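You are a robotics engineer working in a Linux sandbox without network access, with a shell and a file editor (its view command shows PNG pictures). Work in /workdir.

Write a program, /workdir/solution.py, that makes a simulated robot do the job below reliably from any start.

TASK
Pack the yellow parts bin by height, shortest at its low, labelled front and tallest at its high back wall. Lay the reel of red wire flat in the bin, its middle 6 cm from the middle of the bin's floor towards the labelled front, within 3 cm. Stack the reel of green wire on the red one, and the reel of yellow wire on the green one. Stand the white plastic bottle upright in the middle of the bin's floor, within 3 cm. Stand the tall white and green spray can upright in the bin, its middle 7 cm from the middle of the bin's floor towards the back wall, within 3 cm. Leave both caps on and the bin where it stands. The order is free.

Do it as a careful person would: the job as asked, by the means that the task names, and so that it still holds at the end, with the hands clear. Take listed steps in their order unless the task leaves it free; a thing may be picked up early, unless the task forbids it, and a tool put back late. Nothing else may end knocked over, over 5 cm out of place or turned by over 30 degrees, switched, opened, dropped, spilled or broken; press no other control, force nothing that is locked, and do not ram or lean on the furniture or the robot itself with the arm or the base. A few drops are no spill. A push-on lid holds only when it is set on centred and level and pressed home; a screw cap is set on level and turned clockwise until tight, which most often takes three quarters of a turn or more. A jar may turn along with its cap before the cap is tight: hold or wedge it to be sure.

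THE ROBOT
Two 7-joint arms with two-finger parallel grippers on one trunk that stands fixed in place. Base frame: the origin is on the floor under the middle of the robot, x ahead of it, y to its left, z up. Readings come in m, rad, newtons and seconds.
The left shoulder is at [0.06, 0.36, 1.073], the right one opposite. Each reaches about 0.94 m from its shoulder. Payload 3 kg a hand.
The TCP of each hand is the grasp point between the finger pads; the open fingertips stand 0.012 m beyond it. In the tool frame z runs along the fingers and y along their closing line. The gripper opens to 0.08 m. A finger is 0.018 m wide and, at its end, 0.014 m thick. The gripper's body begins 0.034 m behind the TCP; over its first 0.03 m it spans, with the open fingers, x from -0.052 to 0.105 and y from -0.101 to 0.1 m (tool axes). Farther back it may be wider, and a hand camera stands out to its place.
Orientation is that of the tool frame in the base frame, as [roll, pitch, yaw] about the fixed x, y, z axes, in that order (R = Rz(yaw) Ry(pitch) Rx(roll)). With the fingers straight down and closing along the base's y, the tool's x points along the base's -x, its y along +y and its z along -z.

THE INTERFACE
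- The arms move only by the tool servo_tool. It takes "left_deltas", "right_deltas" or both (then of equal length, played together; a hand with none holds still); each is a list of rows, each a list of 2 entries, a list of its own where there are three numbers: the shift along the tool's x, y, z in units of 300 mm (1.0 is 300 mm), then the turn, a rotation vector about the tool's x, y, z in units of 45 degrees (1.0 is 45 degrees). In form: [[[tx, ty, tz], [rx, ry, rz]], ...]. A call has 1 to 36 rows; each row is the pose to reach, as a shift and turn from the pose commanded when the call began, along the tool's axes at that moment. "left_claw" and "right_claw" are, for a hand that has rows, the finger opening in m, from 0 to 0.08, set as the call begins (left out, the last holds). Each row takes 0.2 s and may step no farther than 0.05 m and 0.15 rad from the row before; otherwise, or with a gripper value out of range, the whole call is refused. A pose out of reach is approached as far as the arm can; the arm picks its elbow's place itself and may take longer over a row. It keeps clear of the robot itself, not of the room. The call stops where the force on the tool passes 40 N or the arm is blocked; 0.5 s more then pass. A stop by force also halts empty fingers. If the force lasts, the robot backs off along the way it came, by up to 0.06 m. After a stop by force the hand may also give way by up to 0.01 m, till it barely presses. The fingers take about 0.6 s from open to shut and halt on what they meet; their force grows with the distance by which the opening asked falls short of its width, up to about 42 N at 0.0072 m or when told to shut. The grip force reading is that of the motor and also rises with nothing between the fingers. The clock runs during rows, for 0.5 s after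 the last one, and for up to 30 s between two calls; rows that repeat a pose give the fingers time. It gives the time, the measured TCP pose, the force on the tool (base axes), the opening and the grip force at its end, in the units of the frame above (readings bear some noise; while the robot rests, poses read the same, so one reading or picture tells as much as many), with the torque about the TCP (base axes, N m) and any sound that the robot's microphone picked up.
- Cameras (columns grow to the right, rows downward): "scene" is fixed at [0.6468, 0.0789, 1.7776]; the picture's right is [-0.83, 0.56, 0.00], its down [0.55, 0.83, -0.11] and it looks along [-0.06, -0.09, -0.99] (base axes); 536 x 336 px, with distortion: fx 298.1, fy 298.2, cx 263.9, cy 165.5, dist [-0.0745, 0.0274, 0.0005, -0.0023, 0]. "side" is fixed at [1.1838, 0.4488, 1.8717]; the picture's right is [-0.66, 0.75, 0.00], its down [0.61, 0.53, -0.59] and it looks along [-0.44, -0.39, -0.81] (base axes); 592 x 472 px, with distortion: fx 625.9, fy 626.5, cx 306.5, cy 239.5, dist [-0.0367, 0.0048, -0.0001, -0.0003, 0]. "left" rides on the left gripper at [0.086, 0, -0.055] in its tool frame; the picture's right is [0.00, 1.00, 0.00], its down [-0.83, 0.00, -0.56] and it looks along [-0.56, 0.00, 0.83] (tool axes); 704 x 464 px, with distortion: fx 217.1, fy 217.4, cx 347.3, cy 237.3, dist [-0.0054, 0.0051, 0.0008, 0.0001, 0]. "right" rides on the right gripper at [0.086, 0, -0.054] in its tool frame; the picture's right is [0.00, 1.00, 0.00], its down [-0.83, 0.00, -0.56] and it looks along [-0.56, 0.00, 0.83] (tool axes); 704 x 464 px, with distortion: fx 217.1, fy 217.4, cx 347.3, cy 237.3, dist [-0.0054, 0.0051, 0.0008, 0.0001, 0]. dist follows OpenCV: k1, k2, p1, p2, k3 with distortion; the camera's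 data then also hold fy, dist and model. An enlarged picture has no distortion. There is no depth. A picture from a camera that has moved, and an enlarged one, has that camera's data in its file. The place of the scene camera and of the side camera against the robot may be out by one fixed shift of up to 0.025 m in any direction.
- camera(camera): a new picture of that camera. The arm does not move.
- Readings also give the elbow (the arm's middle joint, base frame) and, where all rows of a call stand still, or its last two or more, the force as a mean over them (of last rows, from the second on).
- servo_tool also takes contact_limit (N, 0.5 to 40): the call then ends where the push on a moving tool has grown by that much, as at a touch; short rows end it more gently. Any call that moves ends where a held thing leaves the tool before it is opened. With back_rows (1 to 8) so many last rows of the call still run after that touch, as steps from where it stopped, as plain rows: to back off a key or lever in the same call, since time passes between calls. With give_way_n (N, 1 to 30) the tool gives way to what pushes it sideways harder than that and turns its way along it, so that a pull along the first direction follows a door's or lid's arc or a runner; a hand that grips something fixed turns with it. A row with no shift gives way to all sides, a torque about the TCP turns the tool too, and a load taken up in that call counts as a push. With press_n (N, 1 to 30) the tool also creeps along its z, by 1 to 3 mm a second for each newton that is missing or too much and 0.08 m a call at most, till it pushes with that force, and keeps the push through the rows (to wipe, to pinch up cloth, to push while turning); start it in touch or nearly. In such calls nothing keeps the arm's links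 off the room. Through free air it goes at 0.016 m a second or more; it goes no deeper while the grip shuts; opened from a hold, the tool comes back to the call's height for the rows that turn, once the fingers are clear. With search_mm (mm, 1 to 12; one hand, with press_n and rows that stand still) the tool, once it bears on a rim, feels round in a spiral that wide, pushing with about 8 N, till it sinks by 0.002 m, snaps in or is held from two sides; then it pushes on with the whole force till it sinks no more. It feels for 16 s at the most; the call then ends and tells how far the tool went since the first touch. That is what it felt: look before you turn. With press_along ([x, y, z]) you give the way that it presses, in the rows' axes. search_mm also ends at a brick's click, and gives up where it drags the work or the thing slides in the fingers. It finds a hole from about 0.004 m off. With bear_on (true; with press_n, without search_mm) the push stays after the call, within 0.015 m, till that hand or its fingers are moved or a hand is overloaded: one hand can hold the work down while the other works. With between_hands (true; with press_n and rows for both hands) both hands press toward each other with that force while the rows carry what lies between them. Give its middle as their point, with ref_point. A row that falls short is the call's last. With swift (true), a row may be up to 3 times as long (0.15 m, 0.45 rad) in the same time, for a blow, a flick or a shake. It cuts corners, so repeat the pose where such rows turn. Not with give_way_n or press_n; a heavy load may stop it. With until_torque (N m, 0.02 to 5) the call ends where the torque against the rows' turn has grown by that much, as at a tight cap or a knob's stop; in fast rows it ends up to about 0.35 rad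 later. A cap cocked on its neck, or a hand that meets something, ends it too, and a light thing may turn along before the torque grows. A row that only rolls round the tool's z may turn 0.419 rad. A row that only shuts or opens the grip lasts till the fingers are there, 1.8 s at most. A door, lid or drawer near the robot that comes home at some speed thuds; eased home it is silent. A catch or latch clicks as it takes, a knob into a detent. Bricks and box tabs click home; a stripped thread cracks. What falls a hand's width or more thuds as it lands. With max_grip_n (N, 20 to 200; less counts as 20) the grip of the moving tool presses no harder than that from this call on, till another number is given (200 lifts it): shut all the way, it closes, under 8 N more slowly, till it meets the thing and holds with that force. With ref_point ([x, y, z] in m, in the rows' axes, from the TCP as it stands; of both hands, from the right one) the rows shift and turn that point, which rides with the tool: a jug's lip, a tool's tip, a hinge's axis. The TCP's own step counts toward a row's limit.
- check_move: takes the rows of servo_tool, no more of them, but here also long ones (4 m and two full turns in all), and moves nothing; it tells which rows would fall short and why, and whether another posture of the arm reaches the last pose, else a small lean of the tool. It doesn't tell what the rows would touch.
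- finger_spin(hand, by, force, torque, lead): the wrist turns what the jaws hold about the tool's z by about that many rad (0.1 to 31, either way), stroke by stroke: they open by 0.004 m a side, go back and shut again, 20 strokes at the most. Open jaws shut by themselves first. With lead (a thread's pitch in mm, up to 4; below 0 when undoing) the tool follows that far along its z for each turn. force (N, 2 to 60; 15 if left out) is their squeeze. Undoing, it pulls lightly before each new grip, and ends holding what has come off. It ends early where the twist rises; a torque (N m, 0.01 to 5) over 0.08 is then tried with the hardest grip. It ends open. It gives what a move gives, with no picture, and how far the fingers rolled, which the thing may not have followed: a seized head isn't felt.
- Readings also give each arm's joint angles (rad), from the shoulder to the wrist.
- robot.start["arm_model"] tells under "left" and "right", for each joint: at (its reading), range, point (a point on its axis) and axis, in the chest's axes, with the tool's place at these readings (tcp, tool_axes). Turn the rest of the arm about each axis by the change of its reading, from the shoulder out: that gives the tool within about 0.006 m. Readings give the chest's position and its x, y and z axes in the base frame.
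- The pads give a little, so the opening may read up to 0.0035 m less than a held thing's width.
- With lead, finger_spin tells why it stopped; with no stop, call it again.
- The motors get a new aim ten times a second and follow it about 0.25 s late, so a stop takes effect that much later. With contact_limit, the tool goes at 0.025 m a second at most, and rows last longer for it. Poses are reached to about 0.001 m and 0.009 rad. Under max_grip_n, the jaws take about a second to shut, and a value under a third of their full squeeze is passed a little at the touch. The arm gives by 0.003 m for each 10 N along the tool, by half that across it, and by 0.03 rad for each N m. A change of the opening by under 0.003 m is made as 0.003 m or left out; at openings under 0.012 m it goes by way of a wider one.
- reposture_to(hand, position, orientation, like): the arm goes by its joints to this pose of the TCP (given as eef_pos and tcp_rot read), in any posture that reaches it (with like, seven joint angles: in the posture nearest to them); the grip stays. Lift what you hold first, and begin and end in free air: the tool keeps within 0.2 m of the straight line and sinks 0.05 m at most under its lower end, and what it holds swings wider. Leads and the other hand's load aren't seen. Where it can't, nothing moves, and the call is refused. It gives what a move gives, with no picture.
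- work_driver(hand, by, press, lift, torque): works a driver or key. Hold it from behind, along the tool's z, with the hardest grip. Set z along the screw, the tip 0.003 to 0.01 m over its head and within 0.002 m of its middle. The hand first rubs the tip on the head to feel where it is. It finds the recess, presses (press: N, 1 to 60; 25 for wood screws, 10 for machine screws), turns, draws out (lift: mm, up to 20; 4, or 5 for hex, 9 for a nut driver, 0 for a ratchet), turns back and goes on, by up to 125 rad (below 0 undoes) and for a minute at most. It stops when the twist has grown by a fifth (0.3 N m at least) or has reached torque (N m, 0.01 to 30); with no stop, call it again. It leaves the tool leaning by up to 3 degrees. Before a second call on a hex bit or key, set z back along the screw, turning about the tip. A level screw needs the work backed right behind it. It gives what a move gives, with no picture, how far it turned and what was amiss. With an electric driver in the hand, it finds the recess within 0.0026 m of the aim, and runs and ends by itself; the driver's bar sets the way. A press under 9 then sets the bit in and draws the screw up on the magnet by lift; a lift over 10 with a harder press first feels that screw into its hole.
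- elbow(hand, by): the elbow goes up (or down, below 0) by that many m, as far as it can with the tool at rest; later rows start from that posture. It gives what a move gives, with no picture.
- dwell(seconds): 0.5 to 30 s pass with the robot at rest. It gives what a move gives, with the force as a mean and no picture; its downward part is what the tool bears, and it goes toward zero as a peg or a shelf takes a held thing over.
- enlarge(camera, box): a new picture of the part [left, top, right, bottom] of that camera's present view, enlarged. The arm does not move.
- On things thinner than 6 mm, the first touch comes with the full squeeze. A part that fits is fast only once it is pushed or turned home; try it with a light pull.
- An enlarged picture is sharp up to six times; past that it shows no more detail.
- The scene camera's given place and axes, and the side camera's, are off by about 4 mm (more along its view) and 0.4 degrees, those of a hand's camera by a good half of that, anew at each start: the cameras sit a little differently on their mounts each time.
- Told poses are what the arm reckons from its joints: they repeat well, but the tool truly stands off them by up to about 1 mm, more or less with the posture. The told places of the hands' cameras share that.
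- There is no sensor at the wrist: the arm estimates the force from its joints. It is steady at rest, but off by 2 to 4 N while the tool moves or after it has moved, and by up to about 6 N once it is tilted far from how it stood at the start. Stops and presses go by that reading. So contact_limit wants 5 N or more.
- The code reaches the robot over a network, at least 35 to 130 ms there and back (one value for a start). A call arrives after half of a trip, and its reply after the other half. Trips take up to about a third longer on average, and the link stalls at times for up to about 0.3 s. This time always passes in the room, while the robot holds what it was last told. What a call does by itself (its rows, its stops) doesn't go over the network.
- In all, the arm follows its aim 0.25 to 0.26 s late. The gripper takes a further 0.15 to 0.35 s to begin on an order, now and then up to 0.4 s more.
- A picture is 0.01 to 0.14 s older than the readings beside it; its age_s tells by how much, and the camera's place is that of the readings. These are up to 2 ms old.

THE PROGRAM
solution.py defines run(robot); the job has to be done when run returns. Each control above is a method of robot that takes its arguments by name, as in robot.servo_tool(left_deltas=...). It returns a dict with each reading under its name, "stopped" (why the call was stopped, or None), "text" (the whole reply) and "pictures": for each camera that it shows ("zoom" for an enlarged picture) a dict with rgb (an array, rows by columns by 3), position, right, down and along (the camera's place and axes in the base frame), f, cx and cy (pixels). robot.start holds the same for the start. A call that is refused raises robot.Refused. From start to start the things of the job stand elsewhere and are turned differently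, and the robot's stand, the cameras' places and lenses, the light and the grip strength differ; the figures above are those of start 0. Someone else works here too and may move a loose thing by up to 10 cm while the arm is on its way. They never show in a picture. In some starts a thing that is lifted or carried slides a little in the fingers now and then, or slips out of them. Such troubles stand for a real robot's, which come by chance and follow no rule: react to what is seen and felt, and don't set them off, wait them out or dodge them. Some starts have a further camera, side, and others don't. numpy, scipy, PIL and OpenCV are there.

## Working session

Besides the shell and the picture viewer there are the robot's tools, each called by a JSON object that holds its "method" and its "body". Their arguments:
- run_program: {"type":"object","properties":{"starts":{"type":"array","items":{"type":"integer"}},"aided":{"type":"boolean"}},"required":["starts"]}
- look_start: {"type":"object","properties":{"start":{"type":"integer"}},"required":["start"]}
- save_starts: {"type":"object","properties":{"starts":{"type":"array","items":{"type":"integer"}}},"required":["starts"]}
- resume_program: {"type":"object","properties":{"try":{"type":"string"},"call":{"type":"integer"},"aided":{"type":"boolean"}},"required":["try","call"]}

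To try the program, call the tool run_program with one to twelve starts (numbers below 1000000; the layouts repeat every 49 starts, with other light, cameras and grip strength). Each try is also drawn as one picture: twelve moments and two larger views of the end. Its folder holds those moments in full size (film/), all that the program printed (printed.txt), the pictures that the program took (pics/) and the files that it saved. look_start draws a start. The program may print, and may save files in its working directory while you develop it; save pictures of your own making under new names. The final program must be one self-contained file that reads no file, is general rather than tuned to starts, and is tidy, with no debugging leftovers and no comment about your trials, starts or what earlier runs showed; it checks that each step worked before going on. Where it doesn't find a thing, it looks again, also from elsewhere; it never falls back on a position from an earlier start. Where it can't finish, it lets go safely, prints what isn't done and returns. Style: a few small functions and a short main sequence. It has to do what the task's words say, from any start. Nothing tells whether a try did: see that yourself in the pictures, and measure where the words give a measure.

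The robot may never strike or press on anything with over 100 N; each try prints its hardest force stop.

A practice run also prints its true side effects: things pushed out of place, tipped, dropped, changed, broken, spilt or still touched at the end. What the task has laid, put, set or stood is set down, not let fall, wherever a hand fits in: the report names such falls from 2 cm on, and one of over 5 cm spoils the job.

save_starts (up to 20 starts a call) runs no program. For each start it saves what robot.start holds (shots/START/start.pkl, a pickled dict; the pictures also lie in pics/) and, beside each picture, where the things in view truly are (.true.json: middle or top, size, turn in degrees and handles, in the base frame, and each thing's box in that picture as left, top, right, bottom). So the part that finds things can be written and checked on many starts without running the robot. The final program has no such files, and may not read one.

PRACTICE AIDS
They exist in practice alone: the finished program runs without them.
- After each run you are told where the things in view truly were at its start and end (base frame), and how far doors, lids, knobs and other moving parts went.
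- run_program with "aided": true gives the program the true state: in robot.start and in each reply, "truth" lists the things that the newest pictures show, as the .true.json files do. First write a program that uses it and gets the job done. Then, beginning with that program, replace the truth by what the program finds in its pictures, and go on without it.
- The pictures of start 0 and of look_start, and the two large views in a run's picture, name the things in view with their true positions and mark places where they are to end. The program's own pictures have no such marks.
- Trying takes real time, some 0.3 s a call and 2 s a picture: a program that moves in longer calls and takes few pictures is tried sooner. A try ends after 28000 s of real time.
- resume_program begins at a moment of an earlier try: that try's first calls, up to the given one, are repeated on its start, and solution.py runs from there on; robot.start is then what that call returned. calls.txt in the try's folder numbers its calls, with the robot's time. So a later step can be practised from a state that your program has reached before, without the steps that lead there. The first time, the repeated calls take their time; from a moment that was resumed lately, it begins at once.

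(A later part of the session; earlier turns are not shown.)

View /workdir/runs/039_start293/film.png

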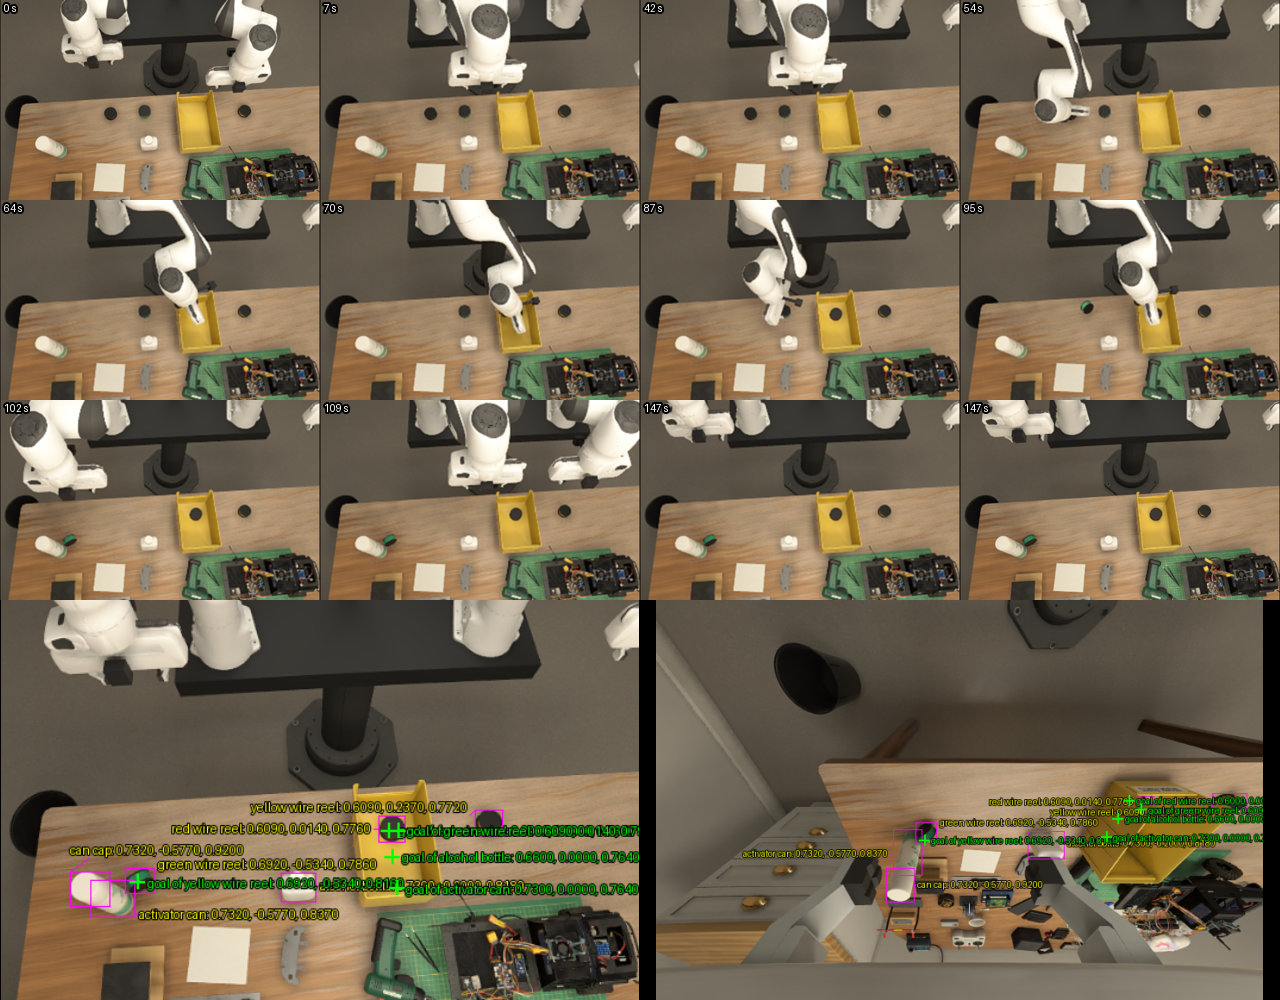

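View /workdir/runs/039_start296/film.png

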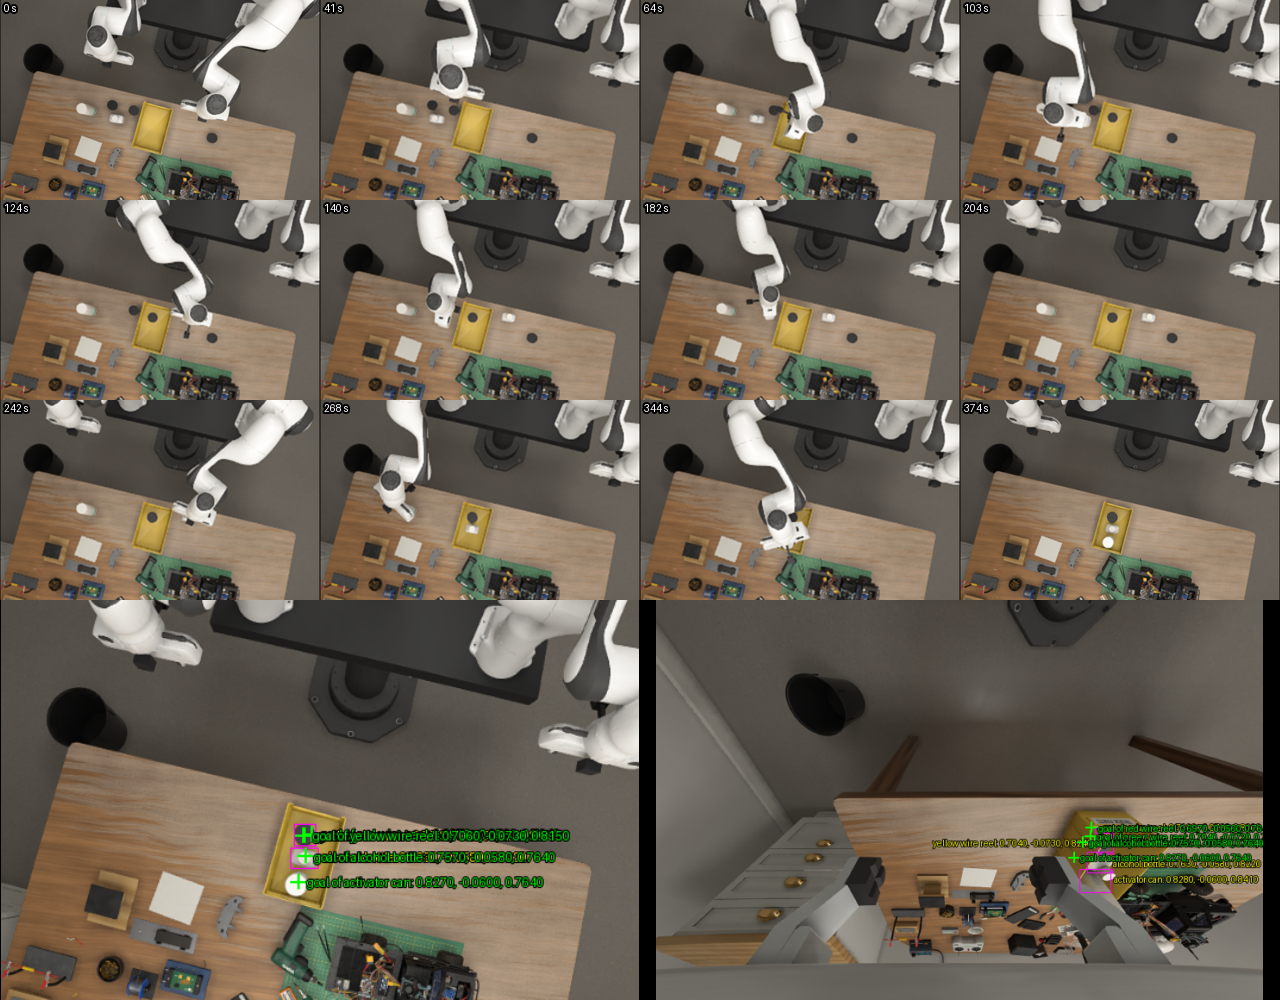

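```bash
cd /workdir; for s in 293 286 292 296 302 331; do echo == $s; awk '{printf "%s:%s%s ", $1, $2, substr($4,1,1)}' runs/039_start$s/calls.txt; echo; done; ls runs/039_start293/pics | grep png | tr '\n' ' '; cat runs/039_start293/pics/$(ls runs/039_start293/pics | grep json | tail -1)
```

```text
== 293
1:1.9s 2:4.1s 3:4.2c 4:4.7c 5:6.8s 6:8.7s 7:8.8c 8:9.3c 9:42.5s 10:45.1s 11:45.2c 12:54.1s 13:54.2c 14:57.0s 15:58.8s 16:63.9s 17:65.3s 18:69.5s 19:71.3s 20:73.0s 21:73.1c 22:78.6s 23:78.7c 24:87.1s 25:87.2c 26:90.0s 27:91.8s 28:95.4s 29:97.5s 30:98.7s 31:101.7s 32:104.1s 33:104.2c 34:104.4c 35:106.2s 36:108.8s 37:109.0c 38:109.1c 39:111.6s 40:113.1s 41:113.3c 42:147.0s 
== 286
1:1.9s 2:4.0s 3:4.1c 4:4.5c 5:6.6s 6:8.4s 7:8.5c 8:9.1c 9:41.5s 10:46.1s 11:46.2c 12:54.5s 13:54.6c 14:57.4s 15:59.2s 16:64.3s 17:65.7s 18:69.9s 19:71.7s 20:73.5s 21:73.6c 22:78.7s 23:78.8c 24:87.3s 25:87.4c 26:90.2s 27:92.5s 28:97.4s 29:101.9s 30:103.7s 31:105.4s 32:105.5c 33:112.3s 34:114.1s 35:118.1s 36:118.2c 37:126.7s 38:126.8c 39:128.5s 40:130.1s 41:134.2s 42:134.3c 43:134.4c 44:136.3s 45:138.4s 46:138.5c 47:138.7c 48:141.1s 49:142.4s 50:142.5c 51:160.2s 52:160.3c 53:168.6s 54:168.7c 55:171.4s 56:173.2s 57:177.1s 58:181.3s 59:183.1s 60:184.8s 61:184.9c 62:190.1s 63:193.0s 64:193.1c 65:197.9s 66:198.1c 67:200.8s 68:202.6s 69:207.2s 70:212.0s 71:214.2s 72:215.8s 73:217.4s 74:217.5c 75:220.9s 76:221.0c 77:223.5s 78:223.6c 79:226.3s 80:228.5s 81:232.9s 82:238.0s 83:242.8s 84:244.6s 85:245.7s 86:245.8c 87:248.5s 88:250.9s 89:251.0c 90:251.1c 91:253.0s 92:255.5s 93:255.7c 94:255.8c 95:259.0s 96:260.2s 97:260.3c 98:264.4s 
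== 292
1:1.1s 2:3.7s 3:5.3s 4:5.4c 5:5.9c 6:8.0s 7:9.8s 8:9.9c 9:10.4c 10:42.8s 11:44.4s 12:44.5c 13:52.9s 14:53.0c 15:55.7s 16:57.5s 17:59.1s 18:61.3s 19:63.1s 20:64.9s 21:65.0c 22:70.0s 23:75.0s 24:77.0s 25:77.1c 26:85.3s 27:85.4c 28:88.1s 29:89.9s 30:94.9s 31:96.3s 32:100.5s 33:102.3s 34:103.9s 35:104.0c 36:108.3s 37:108.4c 38:116.8s 39:116.9c 40:119.6s 41:121.4s 42:125.6s 43:129.9s 44:132.1s 45:133.7s 46:133.8c 47:136.4s 48:136.5c 49:144.8s 50:144.9c 51:147.6s 52:149.4s 53:152.8s 54:157.4s 55:158.8s 56:160.4s 57:162.0s 58:162.1c 59:166.5s 60:170.7s 61:170.8c 62:175.6s 63:175.7c 64:178.5s 65:180.3s 66:185.2s 67:190.2s 68:192.6s 69:194.2s 70:195.6s 71:195.7c 72:198.6s 73:198.7c 74:201.2s 75:201.2c 76:203.9s 77:205.7s 78:210.9s 79:211.9s 80:216.9s 81:221.8s 82:223.5s 83:224.7s 84:224.8c 85:229.9s 86:231.9s 87:234.3s 88:234.4c 89:234.5c 90:237.2s 91:239.7s 92:239.8c 93:239.9c 94:243.1s 95:245.1s 96:245.2c 97:250.0s 98:252.4r 
== 296
1:1.9s 2:3.9s 3:3.9c 4:4.3c 5:6.4s 6:8.1s 7:8.2c 8:8.6c 9:41.0s 10:46.0s 11:46.7s 12:46.8c 13:55.0s 14:55.1c 15:57.7s 16:59.5s 17:64.3s 18:69.2s 19:70.4s 20:72.0s 21:73.5s 22:73.6c 23:102.8s 24:102.9c 25:107.7s 26:107.8c 27:110.6s 28:112.4s 29:117.4s 30:119.5s 31:124.3s 32:125.9s 33:127.2s 34:127.3c 35:132.1s 36:132.1c 37:140.2s 38:140.2c 39:141.9s 40:144.8s 41:146.6s 42:146.6c 43:146.7c 44:148.5s 45:150.3s 46:150.3c 47:150.4c 48:152.8s 49:154.0s 50:154.1c 51:171.2s 52:171.2c 53:179.5s 54:179.5c 55:182.2s 56:184.1s 57:187.9s 58:192.6s 59:194.9s 60:196.6s 61:198.2s 62:198.3c 63:203.5s 64:207.1s 65:207.1c 66:215.4s 67:215.5c 68:218.1s 69:219.9s 70:225.0s 71:226.2s 72:229.2s 73:231.0s 74:232.6s 75:232.7c 76:236.8s 77:236.9c 78:241.6s 79:241.7c 80:244.4s 81:246.3s 82:250.3s 83:254.9s 84:257.9s 85:259.7s 86:261.0s 87:261.1c 88:265.4s 89:268.4s 90:268.4c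 91:270.8s 92:270.9c 93:273.7s 94:276.2s 95:278.8s 96:280.8s 97:281.7s 98:283.5s 99:285.0s 100:285.1c 101:285.2c 102:287.0s 103:288.8s 104:288.8c 105:288.9c 106:291.3s 107:292.5s 108:292.6c 109:323.5s 110:324.8s 111:324.9c 112:327.3s 113:327.4c 114:330.0s 115:331.8s 116:334.1s 117:338.7s 118:343.7s 119:348.5s 120:350.2s 121:351.2s 122:351.2c 123:356.3s 124:358.1s 125:360.4s 126:360.4c 127:360.5c 128:362.3s 129:364.9s 130:364.9c 131:365.0c 132:368.1s 133:370.1s 134:370.2c 135:374.4s 
== 302
1:1.9s 2:3.9s 3:4.1c 4:4.5c 5:6.6s 6:8.4s 7:8.6c 8:9.1c 9:42.3s 10:44.9s 11:45.0c 12:53.5s 13:53.6c 14:56.4s 15:58.2s 16:63.3s 17:68.1s 18:70.3s 19:72.1s 20:74.0s 21:74.1c 22:80.8s 23:80.9c 24:89.0s 25:89.2c 26:91.8s 27:93.7s 28:98.5s 29:103.1s 30:105.3s 31:108.0s 32:109.6s 33:109.8c 34:114.3s 35:114.4c 36:122.8s 37:122.9c 38:125.7s 39:127.5s 40:131.8s 41:136.1s 42:137.9s 43:139.6s 44:139.7c 45:142.8s 46:142.9c 47:151.2s 48:151.4c 49:154.1s 50:156.0s 51:159.6s 52:164.2s 53:165.7s 54:167.3s 55:168.9s 56:169.0c 57:173.0s 58:176.1s 59:176.2c 60:181.8s 61:181.9c 62:184.7s 63:186.5s 64:188.0s 65:189.8s 66:191.2s 67:194.0s 68:195.7s 69:195.8c 70:195.9c 71:197.8s 72:200.4s 73:200.5c 74:200.7c 75:203.2s 76:204.4s 77:204.5c 78:238.1s 79:242.5s 80:242.7c 81:247.4s 82:247.5c 83:250.3s 84:252.1s 85:256.8s 86:261.8s 87:264.2s 88:265.9s 89:267.3s 90:267.4c 91:271.0s 92:271.2c 93:273.6s 94:273.8c 95:276.5s 96:278.3s 97:283.6s 98:286.1s 99:291.2s 100:296.1s 101:297.8s 102:299.0s 103:299.1c 104:304.2s 105:306.0s 106:308.4s 107:308.5c 108:308.7c 109:310.6s 110:313.2s 111:313.3c 112:313.4c 113:315.9s 114:317.7r 115:319.7s 116:319.8c 117:324.7s 
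== 331
1:1.1s 2:2.7s 3:3.5s 4:5.1s 5:5.1c 6:5.5c 7:7.6s 8:9.3s 9:9.4c 10:9.9c 11:42.2s 12:43.8s 13:43.9c 14:52.3s 15:52.4c 16:55.0s 17:56.8s 18:58.4s 19:60.6s 20:62.4s 21:64.3s 22:64.3c 23:69.5s 24:74.5s 25:76.6s 26:76.7c 27:84.8s 28:84.8c 29:87.5s 30:89.3s 31:94.3s 32:95.7s 33:99.9s 34:101.6s 35:103.2s 36:103.3c 37:107.3s 38:107.4c 39:115.8s 40:115.8c 41:118.5s 42:120.2s 43:124.7s 44:128.9s 45:130.7s 46:132.2s 47:132.3c 48:135.3s 49:135.3c 50:143.6s 51:143.6c 52:146.2s 53:148.0s 54:151.9s 55:157.0s 56:158.8s 57:160.4s 58:160.4c 59:165.0s 60:170.5s 61:170.6c 62:175.4s 63:175.4c 64:178.2s 65:179.9s 66:184.3s 67:189.3s 68:191.5s 69:193.2s 70:195.4s 71:195.4c 72:199.2s 73:199.3c 74:202.5s 75:202.6c 76:205.3s 77:207.6s 78:212.6s 79:213.5s 80:218.5s 81:223.4s 82:224.9s 83:225.9s 84:226.0c 85:231.1s 86:232.8s 87:234.4s 88:234.4c 89:234.5c 90:236.3s 91:238.1s 92:238.2c 93:238.3c 94:240.7s 95:242.3r 96:243.6s 97:243.7c 98:247.7s 
000_left.png 000_right.png 000_scene.png 000_side.png 003_right.png 004_left.png 008_right.png 009_left.png 013_right.png 016_right.png 026_right.png 029_right.png 032_right.png 042_right.png 043_left.png 047_right.png 048_left.png 051_left.png {"position": [0.5443, -0.0002, 1.2048], "right": [-0.0001, 1.0, 0.0007], "down": [0.8276, -0.0003, 0.5614], "along": [0.5614, 0.0006, -0.8276], "f": 217.1, "cx": 347.3, "cy": 237.3, "fy": 217.4, "dist": [-0.0054, 0.0051, 0.0008, 0.0001, 0], "model": "radial", "age_s": 0.028}
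```

```bash
cd /workdir && cmp solution.py final_v4_backup.py && echo same && wc -l solution.py && ls runs | grep 039 && ls runs/039_start293 && cat runs/039_start293/printed.txt && ls runs/039_start285 && cat v2/*.py | wc -l
```

```text
same
1016 solution.py
039_start285
039_start286
039_start287
039_start288
039_start289
039_start290
039_start291
039_start292
039_start293
039_start296
039_start302
039_start331
calls.txt
film
film.png
pics
printed.txt
solution.py
Stopped: the hand can't get at the green reel
Not done: green reel, yellow reel, bottle, can
calls.txt
film
film.png
pics
printed.txt
solution.py
1095
```

```bash
cd /workdir && sed -n 1,420p solution.py
```

```text
"""Pack the parts bin by height: three stacked reels at its front, the bottle in its middle, the can at its back.

A thing's pose is (x, y, z, tip about x, tip about y, spin), taken at its middle.
A tool pose is (x, y, z, yaw, pitch); at yaw 0 and pitch 0 the fingers point down and the camera is on the robot's side.
"""
import copy
from collections import namedtuple
from contextlib import suppress
from itertools import combinations, islice

import cv2
import numpy as np
from scipy.ndimage import map_coordinates
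from scipy.spatial import ConvexHull
from scipy.spatial.transform import Rotation

# Heights of the bench top, of the bin's floor and of an empty hand that clears everything.
BENCH = 0.76
FLOOR = BENCH + 0.004
TRAVEL = BENCH + 0.26
REELS = ("red reel", "green reel", "yellow reel")
ORDER = (*REELS, "bottle", "can")
MOST_MOVES = 25
# Where things belong, from the middle of the bin's floor towards its back wall.
ALONG = {"red reel": -0.06, "bottle": 0.0, "can": 0.07}
# Where a thing may be gripped, along its axis from its middle, firmest first; and how wide it is there.
GRIPS = {**dict.fromkeys(REELS, (0.007, 0.013, 0.02)), "bottle": (0.0495,), "can": (0.0755,)}
CAN_BODY = 0.03
WIDTH = {**dict.fromkeys(REELS, 0.053), "bottle": 0.03, "can": 0.052}
# The hand's turns and slants that a grasp is chosen from.
YAWS, PITCHES = np.radians(np.arange(0, 360, 10)), np.radians((-48, -33, -20, -10, 0, 10, 21, 33, 48))
# The least ratings for a thing to be still where it was, and to be found anew.
STILL_THERE = {**dict.fromkeys(REELS, 0.27), "bottle": 0.27, "can": 0.27, "bin": 0.17}
SURE = {**dict.fromkeys(REELS, 0.72), "bottle": 0.75, "can": 0.7, "bin": 0.6}

# With a shove (x, y), the thing is only a tool: it slides that far from put, pushing another, and is taken back.
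Move = namedtuple("Move", "name arm grip pick put goal shove", defaults=[None])


class Stuck(Exception):
    """The job can't go on."""


# ---------------------------------------------------------------- shapes

def first(count, items):
    return list(islice(items, count))


def wrap(angle, period=2 * np.pi):
    return (angle + period / 2) % period - period / 2


def unit(vectors):
    return vectors / (np.linalg.norm(vectors, axis=-1, keepdims=True) + 1e-9)


def turn(yaw, pitch=0.0):
    return Rotation.from_euler("ZY", np.stack(np.broadcast_arrays(yaw, pitch), -1)).as_matrix()


def tool_axes(poses):
    return turn(poses[..., 3], np.pi + poses[..., 4])


def thing_axes(poses):
    return Rotation.from_rotvec(poses[..., 3:] * (1, 1, 0)).as_matrix() @ turn(poses[..., 5])


def box(x0, x1, y0, y1, z0, z1):
    return np.array([(x, y, z) for x in (x0, x1) for y in (y0, y1) for z in (z0, z1)])


def ring(radius, z, half=(0, 0), sides=24):
    """A level circle, or with half a rectangle that has corners of this radius."""
    angles = (np.arange(sides) + 0.5) * 2 * np.pi / sides
    round_ = np.stack([np.cos(angles), np.sin(angles)], 1)
    return np.hstack([radius * round_ + np.sign(round_) * half, np.full((sides, 1), z)])


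def drum(radius, z0, z1, half=(0, 0), sides=24):
    return np.vstack([ring(radius, z, half, sides) for z in (z0, z1)])


def slab(half_width, *profile):
    return np.array([(x, y, z) for x, z in profile for y in (-half_width, half_width)])


def skin(corners, spacing):
    """Points spread over a convex body's surface."""
    points = [corners]
    for a, b, c in corners[ConvexHull(corners).simplices]:
        n = int(np.linalg.norm([a - b, b - c, c - a], axis=1).max() / spacing * 1.5) + 2
        i, j = np.mgrid[0:1:n * 1j, 0:1:n * 1j].reshape(2, -1, 1)
        points.append((a + i * (b - a) + j * (c - a))[(i + j <= 1.001)[:, 0]])
    points = np.vstack(points)
    return points[np.unique(np.round(points / spacing), axis=0, return_index=True)[1]]


def edges(corners, spacing):
    """Samples along a convex body's edges: place, step along the edge and the normals of the two faces."""
    hull, samples = ConvexHull(corners), []
    for face, (simplex, neighbours) in enumerate(zip(hull.simplices, hull.neighbors)):
        for opposite, other in enumerate(neighbours):
            normals = hull.equations[[face, other], :3]
            if face < other and normals[0] @ normals[1] < 0.9999:
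                a, b = corners[np.delete(simplex, opposite)]
                n = int(np.linalg.norm(b - a) / spacing) + 1
                samples += [(a + (b - a) * (i + 0.5) / n, (b - a) / n, *normals) for i in range(n)]
    return np.array(samples)


class Shape:
    """A thing's convex parts, the tone in which it stands out, and marks: (tone, points, normals) of telling colour."""

    def __init__(self, parts, tone, marks=(), spacing=0.012):
        self.parts, self.tone, self.marks = parts, tone, marks
        self.corners = np.vstack(parts)
        self.height = np.ptp(self.corners[:, 2])
        self.skin = np.vstack([skin(part, 0.008) for part in parts])
        self.edges = np.vstack([edges(part, spacing) for part in parts]).transpose(1, 0, 2)


def band(tone, radius, heights, rise=0.0):
    points = np.vstack([ring(radius, z, sides=10) for z in heights])
    return tone, points, unit(points * (1, 1, 0) + (0, 0, rise * radius))


def bin_wall(u0, u1, v0, v1, top):
    corners = box(u0, u1, v0, v1, 0, top)
    corners[:, :2] -= np.sign(corners[:, :2]) * 0.004 * (1 - corners[:, 2:] / 0.125)
    return corners - (0, 0, 0.0625)


def bottle_body(bottom):
    return np.vstack([drum(0.0105, bottom, 0.02, (0.01, 0.023), 16), ring(0.011, 0.031)])


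def pile(name, below):
    """A reel with so many others under it."""
    return Shape([drum(0.027, -0.012 - 0.024 * below, 0.012)], "dark", [band(name.split()[0], 0.023, (-0.004, 0.004))])


# What the things look like.
PILES = {name: [pile(name, below) for below in range(3)] for name in REELS}
SHAPES = {name: PILES[name][0] for name in REELS}
SHAPES["can"] = Shape(
    [drum(0.0262, -0.0915, 0.0915), drum(0.0262, 0.09, 0.0915)],
    "white", [band("green", 0.026, (-0.075, -0.065)), band("bright", 0.018, (0.09,), 0.7)])
SHAPES["bottle"] = Shape(
    [bottle_body(-0.0585), bottle_body(0.017), drum(0.0155, 0.0405, 0.0595), drum(0.0155, 0.058, 0.0595)],
    "white", [band("bright", 0.009, (0.058,), 0.7), band("bright", 0.018, (0.02,), 0.7)])
SHAPES["bin"] = Shape(
    [bin_wall(-0.1175, 0.1175, 0.072, 0.075, 0.125), bin_wall(-0.1175, 0.1175, -0.075, -0.072, 0.125),
     bin_wall(0.1145, 0.1175, -0.075, 0.075, 0.125), bin_wall(-0.1175, -0.1145, -0.075, 0.075, 0.067)],
    "yellow", [("yellow", box(0.111, 0.112, -0.03, 0.03, 0.035, 0.045), (-1, 0, 0))], 0.02)
# The bin as an obstacle: sides, back, front and the front's two posts.
BIN_WALLS = [box(*sides, 0, top) - (0, 0, 0.0625) for *sides, top in (
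    (-0.1175, 0.1175, 0.07, 0.075, 0.125), (-0.1175, 0.1175, -0.075, -0.07, 0.125),
    (0.1085, 0.1175, -0.075, 0.075, 0.125), (-0.1175, -0.1115, -0.075, 0.075, 0.065),
    (-0.118, -0.114, 0.061, 0.075, 0.125), (-0.118, -0.114, -0.075, -0.061, 0.125))]

# The hand in tool axes: fingertips, finger, palm, and the palm with its side box, wrist, camera and camera bracket.
TIP = np.vstack([box(-0.009, 0.009, 0.04, 0.0493, -0.005, -0.005),
                 box(-0.0068, 0.0068, 0.04, 0.05, 0.0107, 0.0107)])[::2]
FINGERTIPS = Shape([TIP, TIP * (1, -1, 1)], "dark", spacing=0.002)
FINGER = np.vstack([box(-0.009, 0.009, 0, 0.014, 0.012, -0.006), box(-0.012, 0.014, 0.008, 0.032, -0.03, -0.036)])
PALM = np.vstack([box(-0.017, 0.017, -0.097, 0.097, -0.034, -0.04), box(-0.021, 0.021, -0.103, 0.103, -0.046, -0.11),
                  drum(0.032, -0.092, -0.107, sides=12)])
HAND = np.vstack([skin(part, 0.006) for part in (
    PALM, box(-0.052, -0.028, -0.017, 0.017, -0.045, -0.083),
    np.vstack([drum(0.044, -0.109, -0.17, sides=16), box(-0.033, 0.033, -0.088, 0.088, -0.113, -0.14)]),
    slab(0.02, (0.097, -0.049), (0.112, -0.071), (0.091, -0.086), (0.076, -0.064)),
    slab(0.008, (0.028, -0.089), (0.033, -0.101), (0.08, -0.067), (0.085, -0.079)))])
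FINGER_SKIN = skin(FINGER, 0.004)
FOREARM_RADIUS = 0.064


def both_fingers(points, gap):
    return [(points + (0, gap / 2, 0)) * (1, side, 1) for side in (1, -1)]


def hand_points(gap):
    return np.vstack([HAND, *both_fingers(FINGER_SKIN, gap)])


def carried(points, tool):
    return points @ tool_axes(tool).T + tool[:3]


def raised(pose, by):
    return pose + by * (np.arange(len(pose)) == 2)


def placed(points, pose):
    return points @ thing_axes(pose).T + pose[:3]


def upright(x, y, z, spin=0.0):
    return np.array([x, y, z, 0, 0, spin])


def tilt(pose):
    return np.hypot(pose[3], pose[4])


def tipped_to(pose, angle):
    return pose * np.repeat([1, angle / tilt(pose), 1], (3, 2, 1))


def heading(pose):
    """The way that a tipped thing's top points."""
    return np.arctan2(-pose[3], pose[4])


def shape_at(name, pose):
    """What shows of a thing; a reel makes one outline with those that it lies on."""
    return PILES[name][min(int((pose[2] - BENCH) / 0.024), 2)] if name in REELS and not tilt(pose) else SHAPES[name]


def in_front(corners, point, eye):
    """Whether a convex body is on the eye's side of a point."""
    planes = ConvexHull(corners).equations
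    return planes[(planes @ (*point, 1)).argmax()] @ (*eye, 1) < 0


def prisms(name, pose):
    """A thing as upright prisms: x, y, yaw, half length, half width, corner radius, top."""
    yaw = heading(pose) if tilt(pose) else pose[5]
    found = []
    for part in BIN_WALLS if name == "bin" else SHAPES[name].parts:
        corners = placed(part, pose) @ turn(yaw)
        low, high = corners.min(0), corners.max(0)
        a, b, _ = (high - low) / 2
        radius = min(a, b) if abs(a - b) < 0.002 and not tilt(pose) else min(a, b, 0.005)
        found.append((*(turn(yaw) @ (low + high) / 2)[:2], yaw, a, b, radius, high[2]))
    return found


def gaps(points, blocks):
    """How far each point is beside each prism, and how far above it."""
    x, y, yaw, a, b, radius, top = np.reshape(blocks, (-1, 7)).T[..., None]
    dx, dy = points[:, 0] - x, points[:, 1] - y
    u = np.maximum(np.abs(dx * np.cos(yaw) + dy * np.sin(yaw)) - a + radius, 0)
    v = np.maximum(np.abs(dy * np.cos(yaw) - dx * np.sin(yaw)) - b + radius, 0)
    return np.sqrt(u * u + v * v) - radius, points[:, 2] - top


def distance(points, blocks):
    beside, above = np.maximum(gaps(points, blocks), 0)
    return np.sqrt((beside * beside + above * above).min(initial=1))


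def overlap(one, other):
    """Whether two (name, pose) claim the same space."""
    for (name, pose), (rival, there) in ((one, other), (other, one)):
        core = placed(np.outer(np.linspace(-0.5, 0.5, 5), (0, 0, SHAPES[name].height - 0.024)), pose)
        x, y, z = ((core - there[:3]) @ thing_axes(there)).T
        if ((np.hypot(x, y) < 0.035) & (np.abs(z) < SHAPES[rival].height / 2 + 0.004)).any():
            return True
    return False


# ---------------------------------------------------------------- vision

class View:
    """A hand camera's picture as maps of tones."""

    def __init__(self, picture):
        self.place = np.array(picture["position"])
        fx, fy = picture["f"], picture.get("fy", picture["f"])
        self.lens = np.array([[fx, 0, picture["cx"]], [0, fy, picture["cy"]], [0, 0, 1]])
        self.matrix = self.lens @ np.array([picture[axis] for axis in ("right", "down", "along")])
        rgb = cv2.undistort(picture["rgb"], self.lens, np.array(picture.get("dist", np.zeros(5)), float))
        rgb = cv2.GaussianBlur(rgb.astype(np.float32), (0, 0), 0.7) + 15
        # The grey palm along the picture's lower edge gives the white balance.
        palm = np.median(rgb[-30:-5, 250:450], (0, 1))
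        gains = palm.mean() / palm / np.percentile(rgb[::4, ::4, 0], 75)
        red, green, blue = (rgb * gains.astype(np.float32)).transpose(2, 0, 1)
        self.tones = {"dark": -1.5 * (red + green), "white": 7 * blue / red + 0.7 * blue,
                      "bright": np.minimum(8 * blue / red - 6.4, 3 * blue - 1.8),
                      "yellow": 2.3 - 3 * blue / np.minimum(red, green),
                      "red": 3.2 - 4 * green / red, "green": 4.8 - 5 * red / green}

    def without(self, bodies):
        """This view, blank where these convex bodies show."""
        blank, view = np.zeros(self.tones["dark"].shape, np.uint8), copy.copy(self)
        for corners in bodies:
            cv2.fillConvexPoly(blank, cv2.convexHull(self.pixels(corners).astype(np.int32)), 1)
        blank = np.where(cv2.dilate(blank, np.ones((9, 9))), np.nan, 0).astype(np.float32)
        view.tones = {name: tone + blank for name, tone in self.tones.items()}
        return view

    def pixels(self, points):
        rays = (points - self.place) @ self.matrix.T
        return rays[..., :2] / np.maximum(rays[..., 2:], 0.01)

    def sample(self, tone, points):
        return map_coordinates(self.tones[tone], self.pixels(points).T[::-1], order=1, cval=np.nan)


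def outline(shape, poses, view, width):
    """For each pose: the share of a shape's outline that shows contrast, and the share that is in view."""
    axes, n = thing_axes(poses), len(poses)
    eyes = np.einsum("nij,ni->nj", axes, view.place - poses[:, :3])
    points, steps, one, other = shape.edges
    facing = [eyes @ normals.T > (points * normals).sum(1) for normals in (one, other)]
    i, k = np.nonzero(facing[0] != facing[1])
    across = np.cross(steps[k], unit(points[k] - eyes[i])) * np.where(facing[0][i, k], 1, -1)[:, None]
    across *= np.sign((across * (one + other)[k]).sum(1, keepdims=True))
    weight = np.linalg.norm(across, axis=1)
    weight /= np.bincount(i, weight, n)[i]
    spots = np.einsum("nij,nj->ni", axes[i], points[k]) + poses[i, :3]
    reach = np.linalg.norm(spots - view.place, axis=1, keepdims=True) * width / view.lens[0, 0]
    out = np.einsum("nij,nj->ni", axes[i], unit(across)) * reach
    contrast = view.sample(shape.tone, spots - out) - view.sample(shape.tone, spots + out)
    seen = np.isfinite(contrast)
    return np.bincount(i, weight * np.tanh(np.nan_to_num(contrast).clip(-0.2)), n), np.bincount(i, weight * seen, n)


def colouring(mark, poses, view):
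    """For each pose, how much of a mark shows its tone where it faces the camera."""
    tone, points, normals = mark
    axes = thing_axes(poses)
    eyes = np.einsum("nij,ni->nj", axes, view.place - poses[:, :3])
    i, k = np.nonzero((unit(eyes[:, None] - points) * normals).sum(2) > 0.35)
    shade = view.sample(tone, np.einsum("nij,nj->ni", axes[i], points[k]) + poses[i, :3])
    return np.bincount(i, np.nan_to_num(shade).clip(0, 1), len(poses)) / (np.bincount(i, None, len(poses)) + 0.5)


def rate(shape, poses, views, width=1.5, colour=0.0):
    """How well the pictures bear out these poses of a shape."""
    contrast, seen = np.sum([outline(shape, poses, view, width) for view in views], 0)
    rating = contrast / (0.8 * seen + 0.2 * len(views))
    for mark in shape.marks if colour else ():
        shares = np.sort([colouring(mark, poses, view) for view in views], 0)
        rating += colour * shares[-2:].mean(0) / len(shape.marks)
    return rating


def refine(shape, start, spread, views, pull=0.0, rounds=10, count=120):
    """The best pose near start; spread tells how far each of its numbers may be off, and pull what that costs."""
    random = np.random.default_rng(0)
    pose, poses = start, start + spread * random.standard_normal((count, 6))
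    for width in np.geomspace(4, 1.5, rounds):
        cost = pull * (((poses - start) / (spread + 1e-6)) ** 2).sum(1) - rate(shape, poses, views, width)
        best = poses[np.argsort(cost)[:count // 8]]
        offsets, pose = best - 0.7 * best.mean(0) - 0.3 * pose, best.mean(0)
        poses = pose + 1.2 * random.standard_normal((count, len(best))) @ offsets / np.sqrt(len(best))
    return pose


def freedom(name, size, tipped):
    """The spread of a search: shifts of this size, and such turns as show on the thing."""
    spin = {"bin": 8, "bottle": 40}.get(name, 0)
    return size * np.array([1, 1, tipped, 20 * tipped, 20 * tipped, spin])


def resting(name, tips, step):
    """Poses all over the bench in which a thing, tipped by one of these angles, may have come to rest."""
    spins = {"bin": np.arange(0, 6.2, np.pi / 12), "bottle": np.arange(0, 3, np.pi / (2 if tips[0] else 4))}
    ways = np.arange(0, 6.2, np.pi / 8) if tips[0] else [0]
    turns = [(0, 0, 0, -tip * np.sin(way), tip * np.cos(way), way + spin)
             for tip in tips for way in ways for spin in spins.get(name, [0])]
    lifts = [BENCH - placed(SHAPES[name].corners, np.array(pose))[:, 2].min() for pose in turns]
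    grid = np.mgrid[0.48:1:step, -0.7:0.65:step].reshape(2, -1).T
    return np.array([(x, y, z, *pose[3:]) for pose, z in zip(turns, lifts) for x, y in grid])


def candidates(name, poses, views):
    """These poses from the most promising on, going by the two views that show each best, without near repeats."""
    wide, parts = 10 if name == "bin" else 5, np.array_split(poses, len(poses) // 500 + 1)
    promise = [np.concatenate([rate(SHAPES[name], part, [view], wide, 0.3) for part in parts]) for view in views]
    promise = np.sort(promise, 0)[-2:].sum(0)
    while promise.max() > 0:
        best = poses[promise.argmax()]
        promise[(np.abs(poses - best) < (0.03, 0.03, 0.01, 0.5, 0.5, 1)).all(1)] = 0
        yield best


# ---------------------------------------------------------------- arms

class Arm:
    """One arm: its camera, its kinematics and its moves."""

    def __init__(self, robot, hand, readings):
        self.robot, self.hand, self.readings = robot, hand, readings
        model = robot.start["arm_model"][hand]
        chest, origin = np.array(robot.start["chest axes"]).T, np.array(robot.start["chest position"])
        self.rest, self.limits = np.array(model["at"]), np.array(model["range"])
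        self.points, self.axes = model["point"] @ chest.T + origin, model["axis"] @ chest.T
        self.tcp, self.tool = chest @ model["tcp"] + origin, chest @ np.transpose(model["tool_axes"])
        self.shoulder, self.side = self.points[0], np.sign(self.points[0, 1])
        self.camera_shift, self.tip_views = np.zeros(3), []
        self.calibrate(robot.start["pictures"][hand])

    def read(self, what):
        return np.array(self.readings[f"{self.hand}_{what}"])

    def frame(self):
        return self.read("eef_pos"), Rotation.from_euler("xyz", self.read("tcp_rot")).as_matrix()

    def pose(self):
        place, axes = self.frame()
        yaw = np.arctan2(-axes[0, 1], axes[1, 1])
        return np.array([*place, yaw, np.arctan2(axes[2, 0], -axes[2, 2])])

    def calibrate(self, picture):
        """Find how far the camera sits off its told place, from the open fingertips before three backgrounds."""
        if len(self.tip_views) < 3 and self.read("finger_gap") > 0.079:
            place, axes = self.frame()
            own = {axis: picture[axis] @ axes for axis in ("right", "down", "along")}
            self.tip_views.append(View({**picture, **own, "position": (picture["position"] - place) @ axes}))
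            spread = np.repeat([0.003, 0], 3)
            self.camera_shift = -refine(FINGERTIPS, np.zeros(6), spread, self.tip_views, rounds=14, count=200)[:3]

    def look(self):
        """A new view from this hand's camera, blank where the hand itself shows."""
        picture = self.robot.camera(camera=self.hand)["pictures"][self.hand]
        self.calibrate(picture)
```

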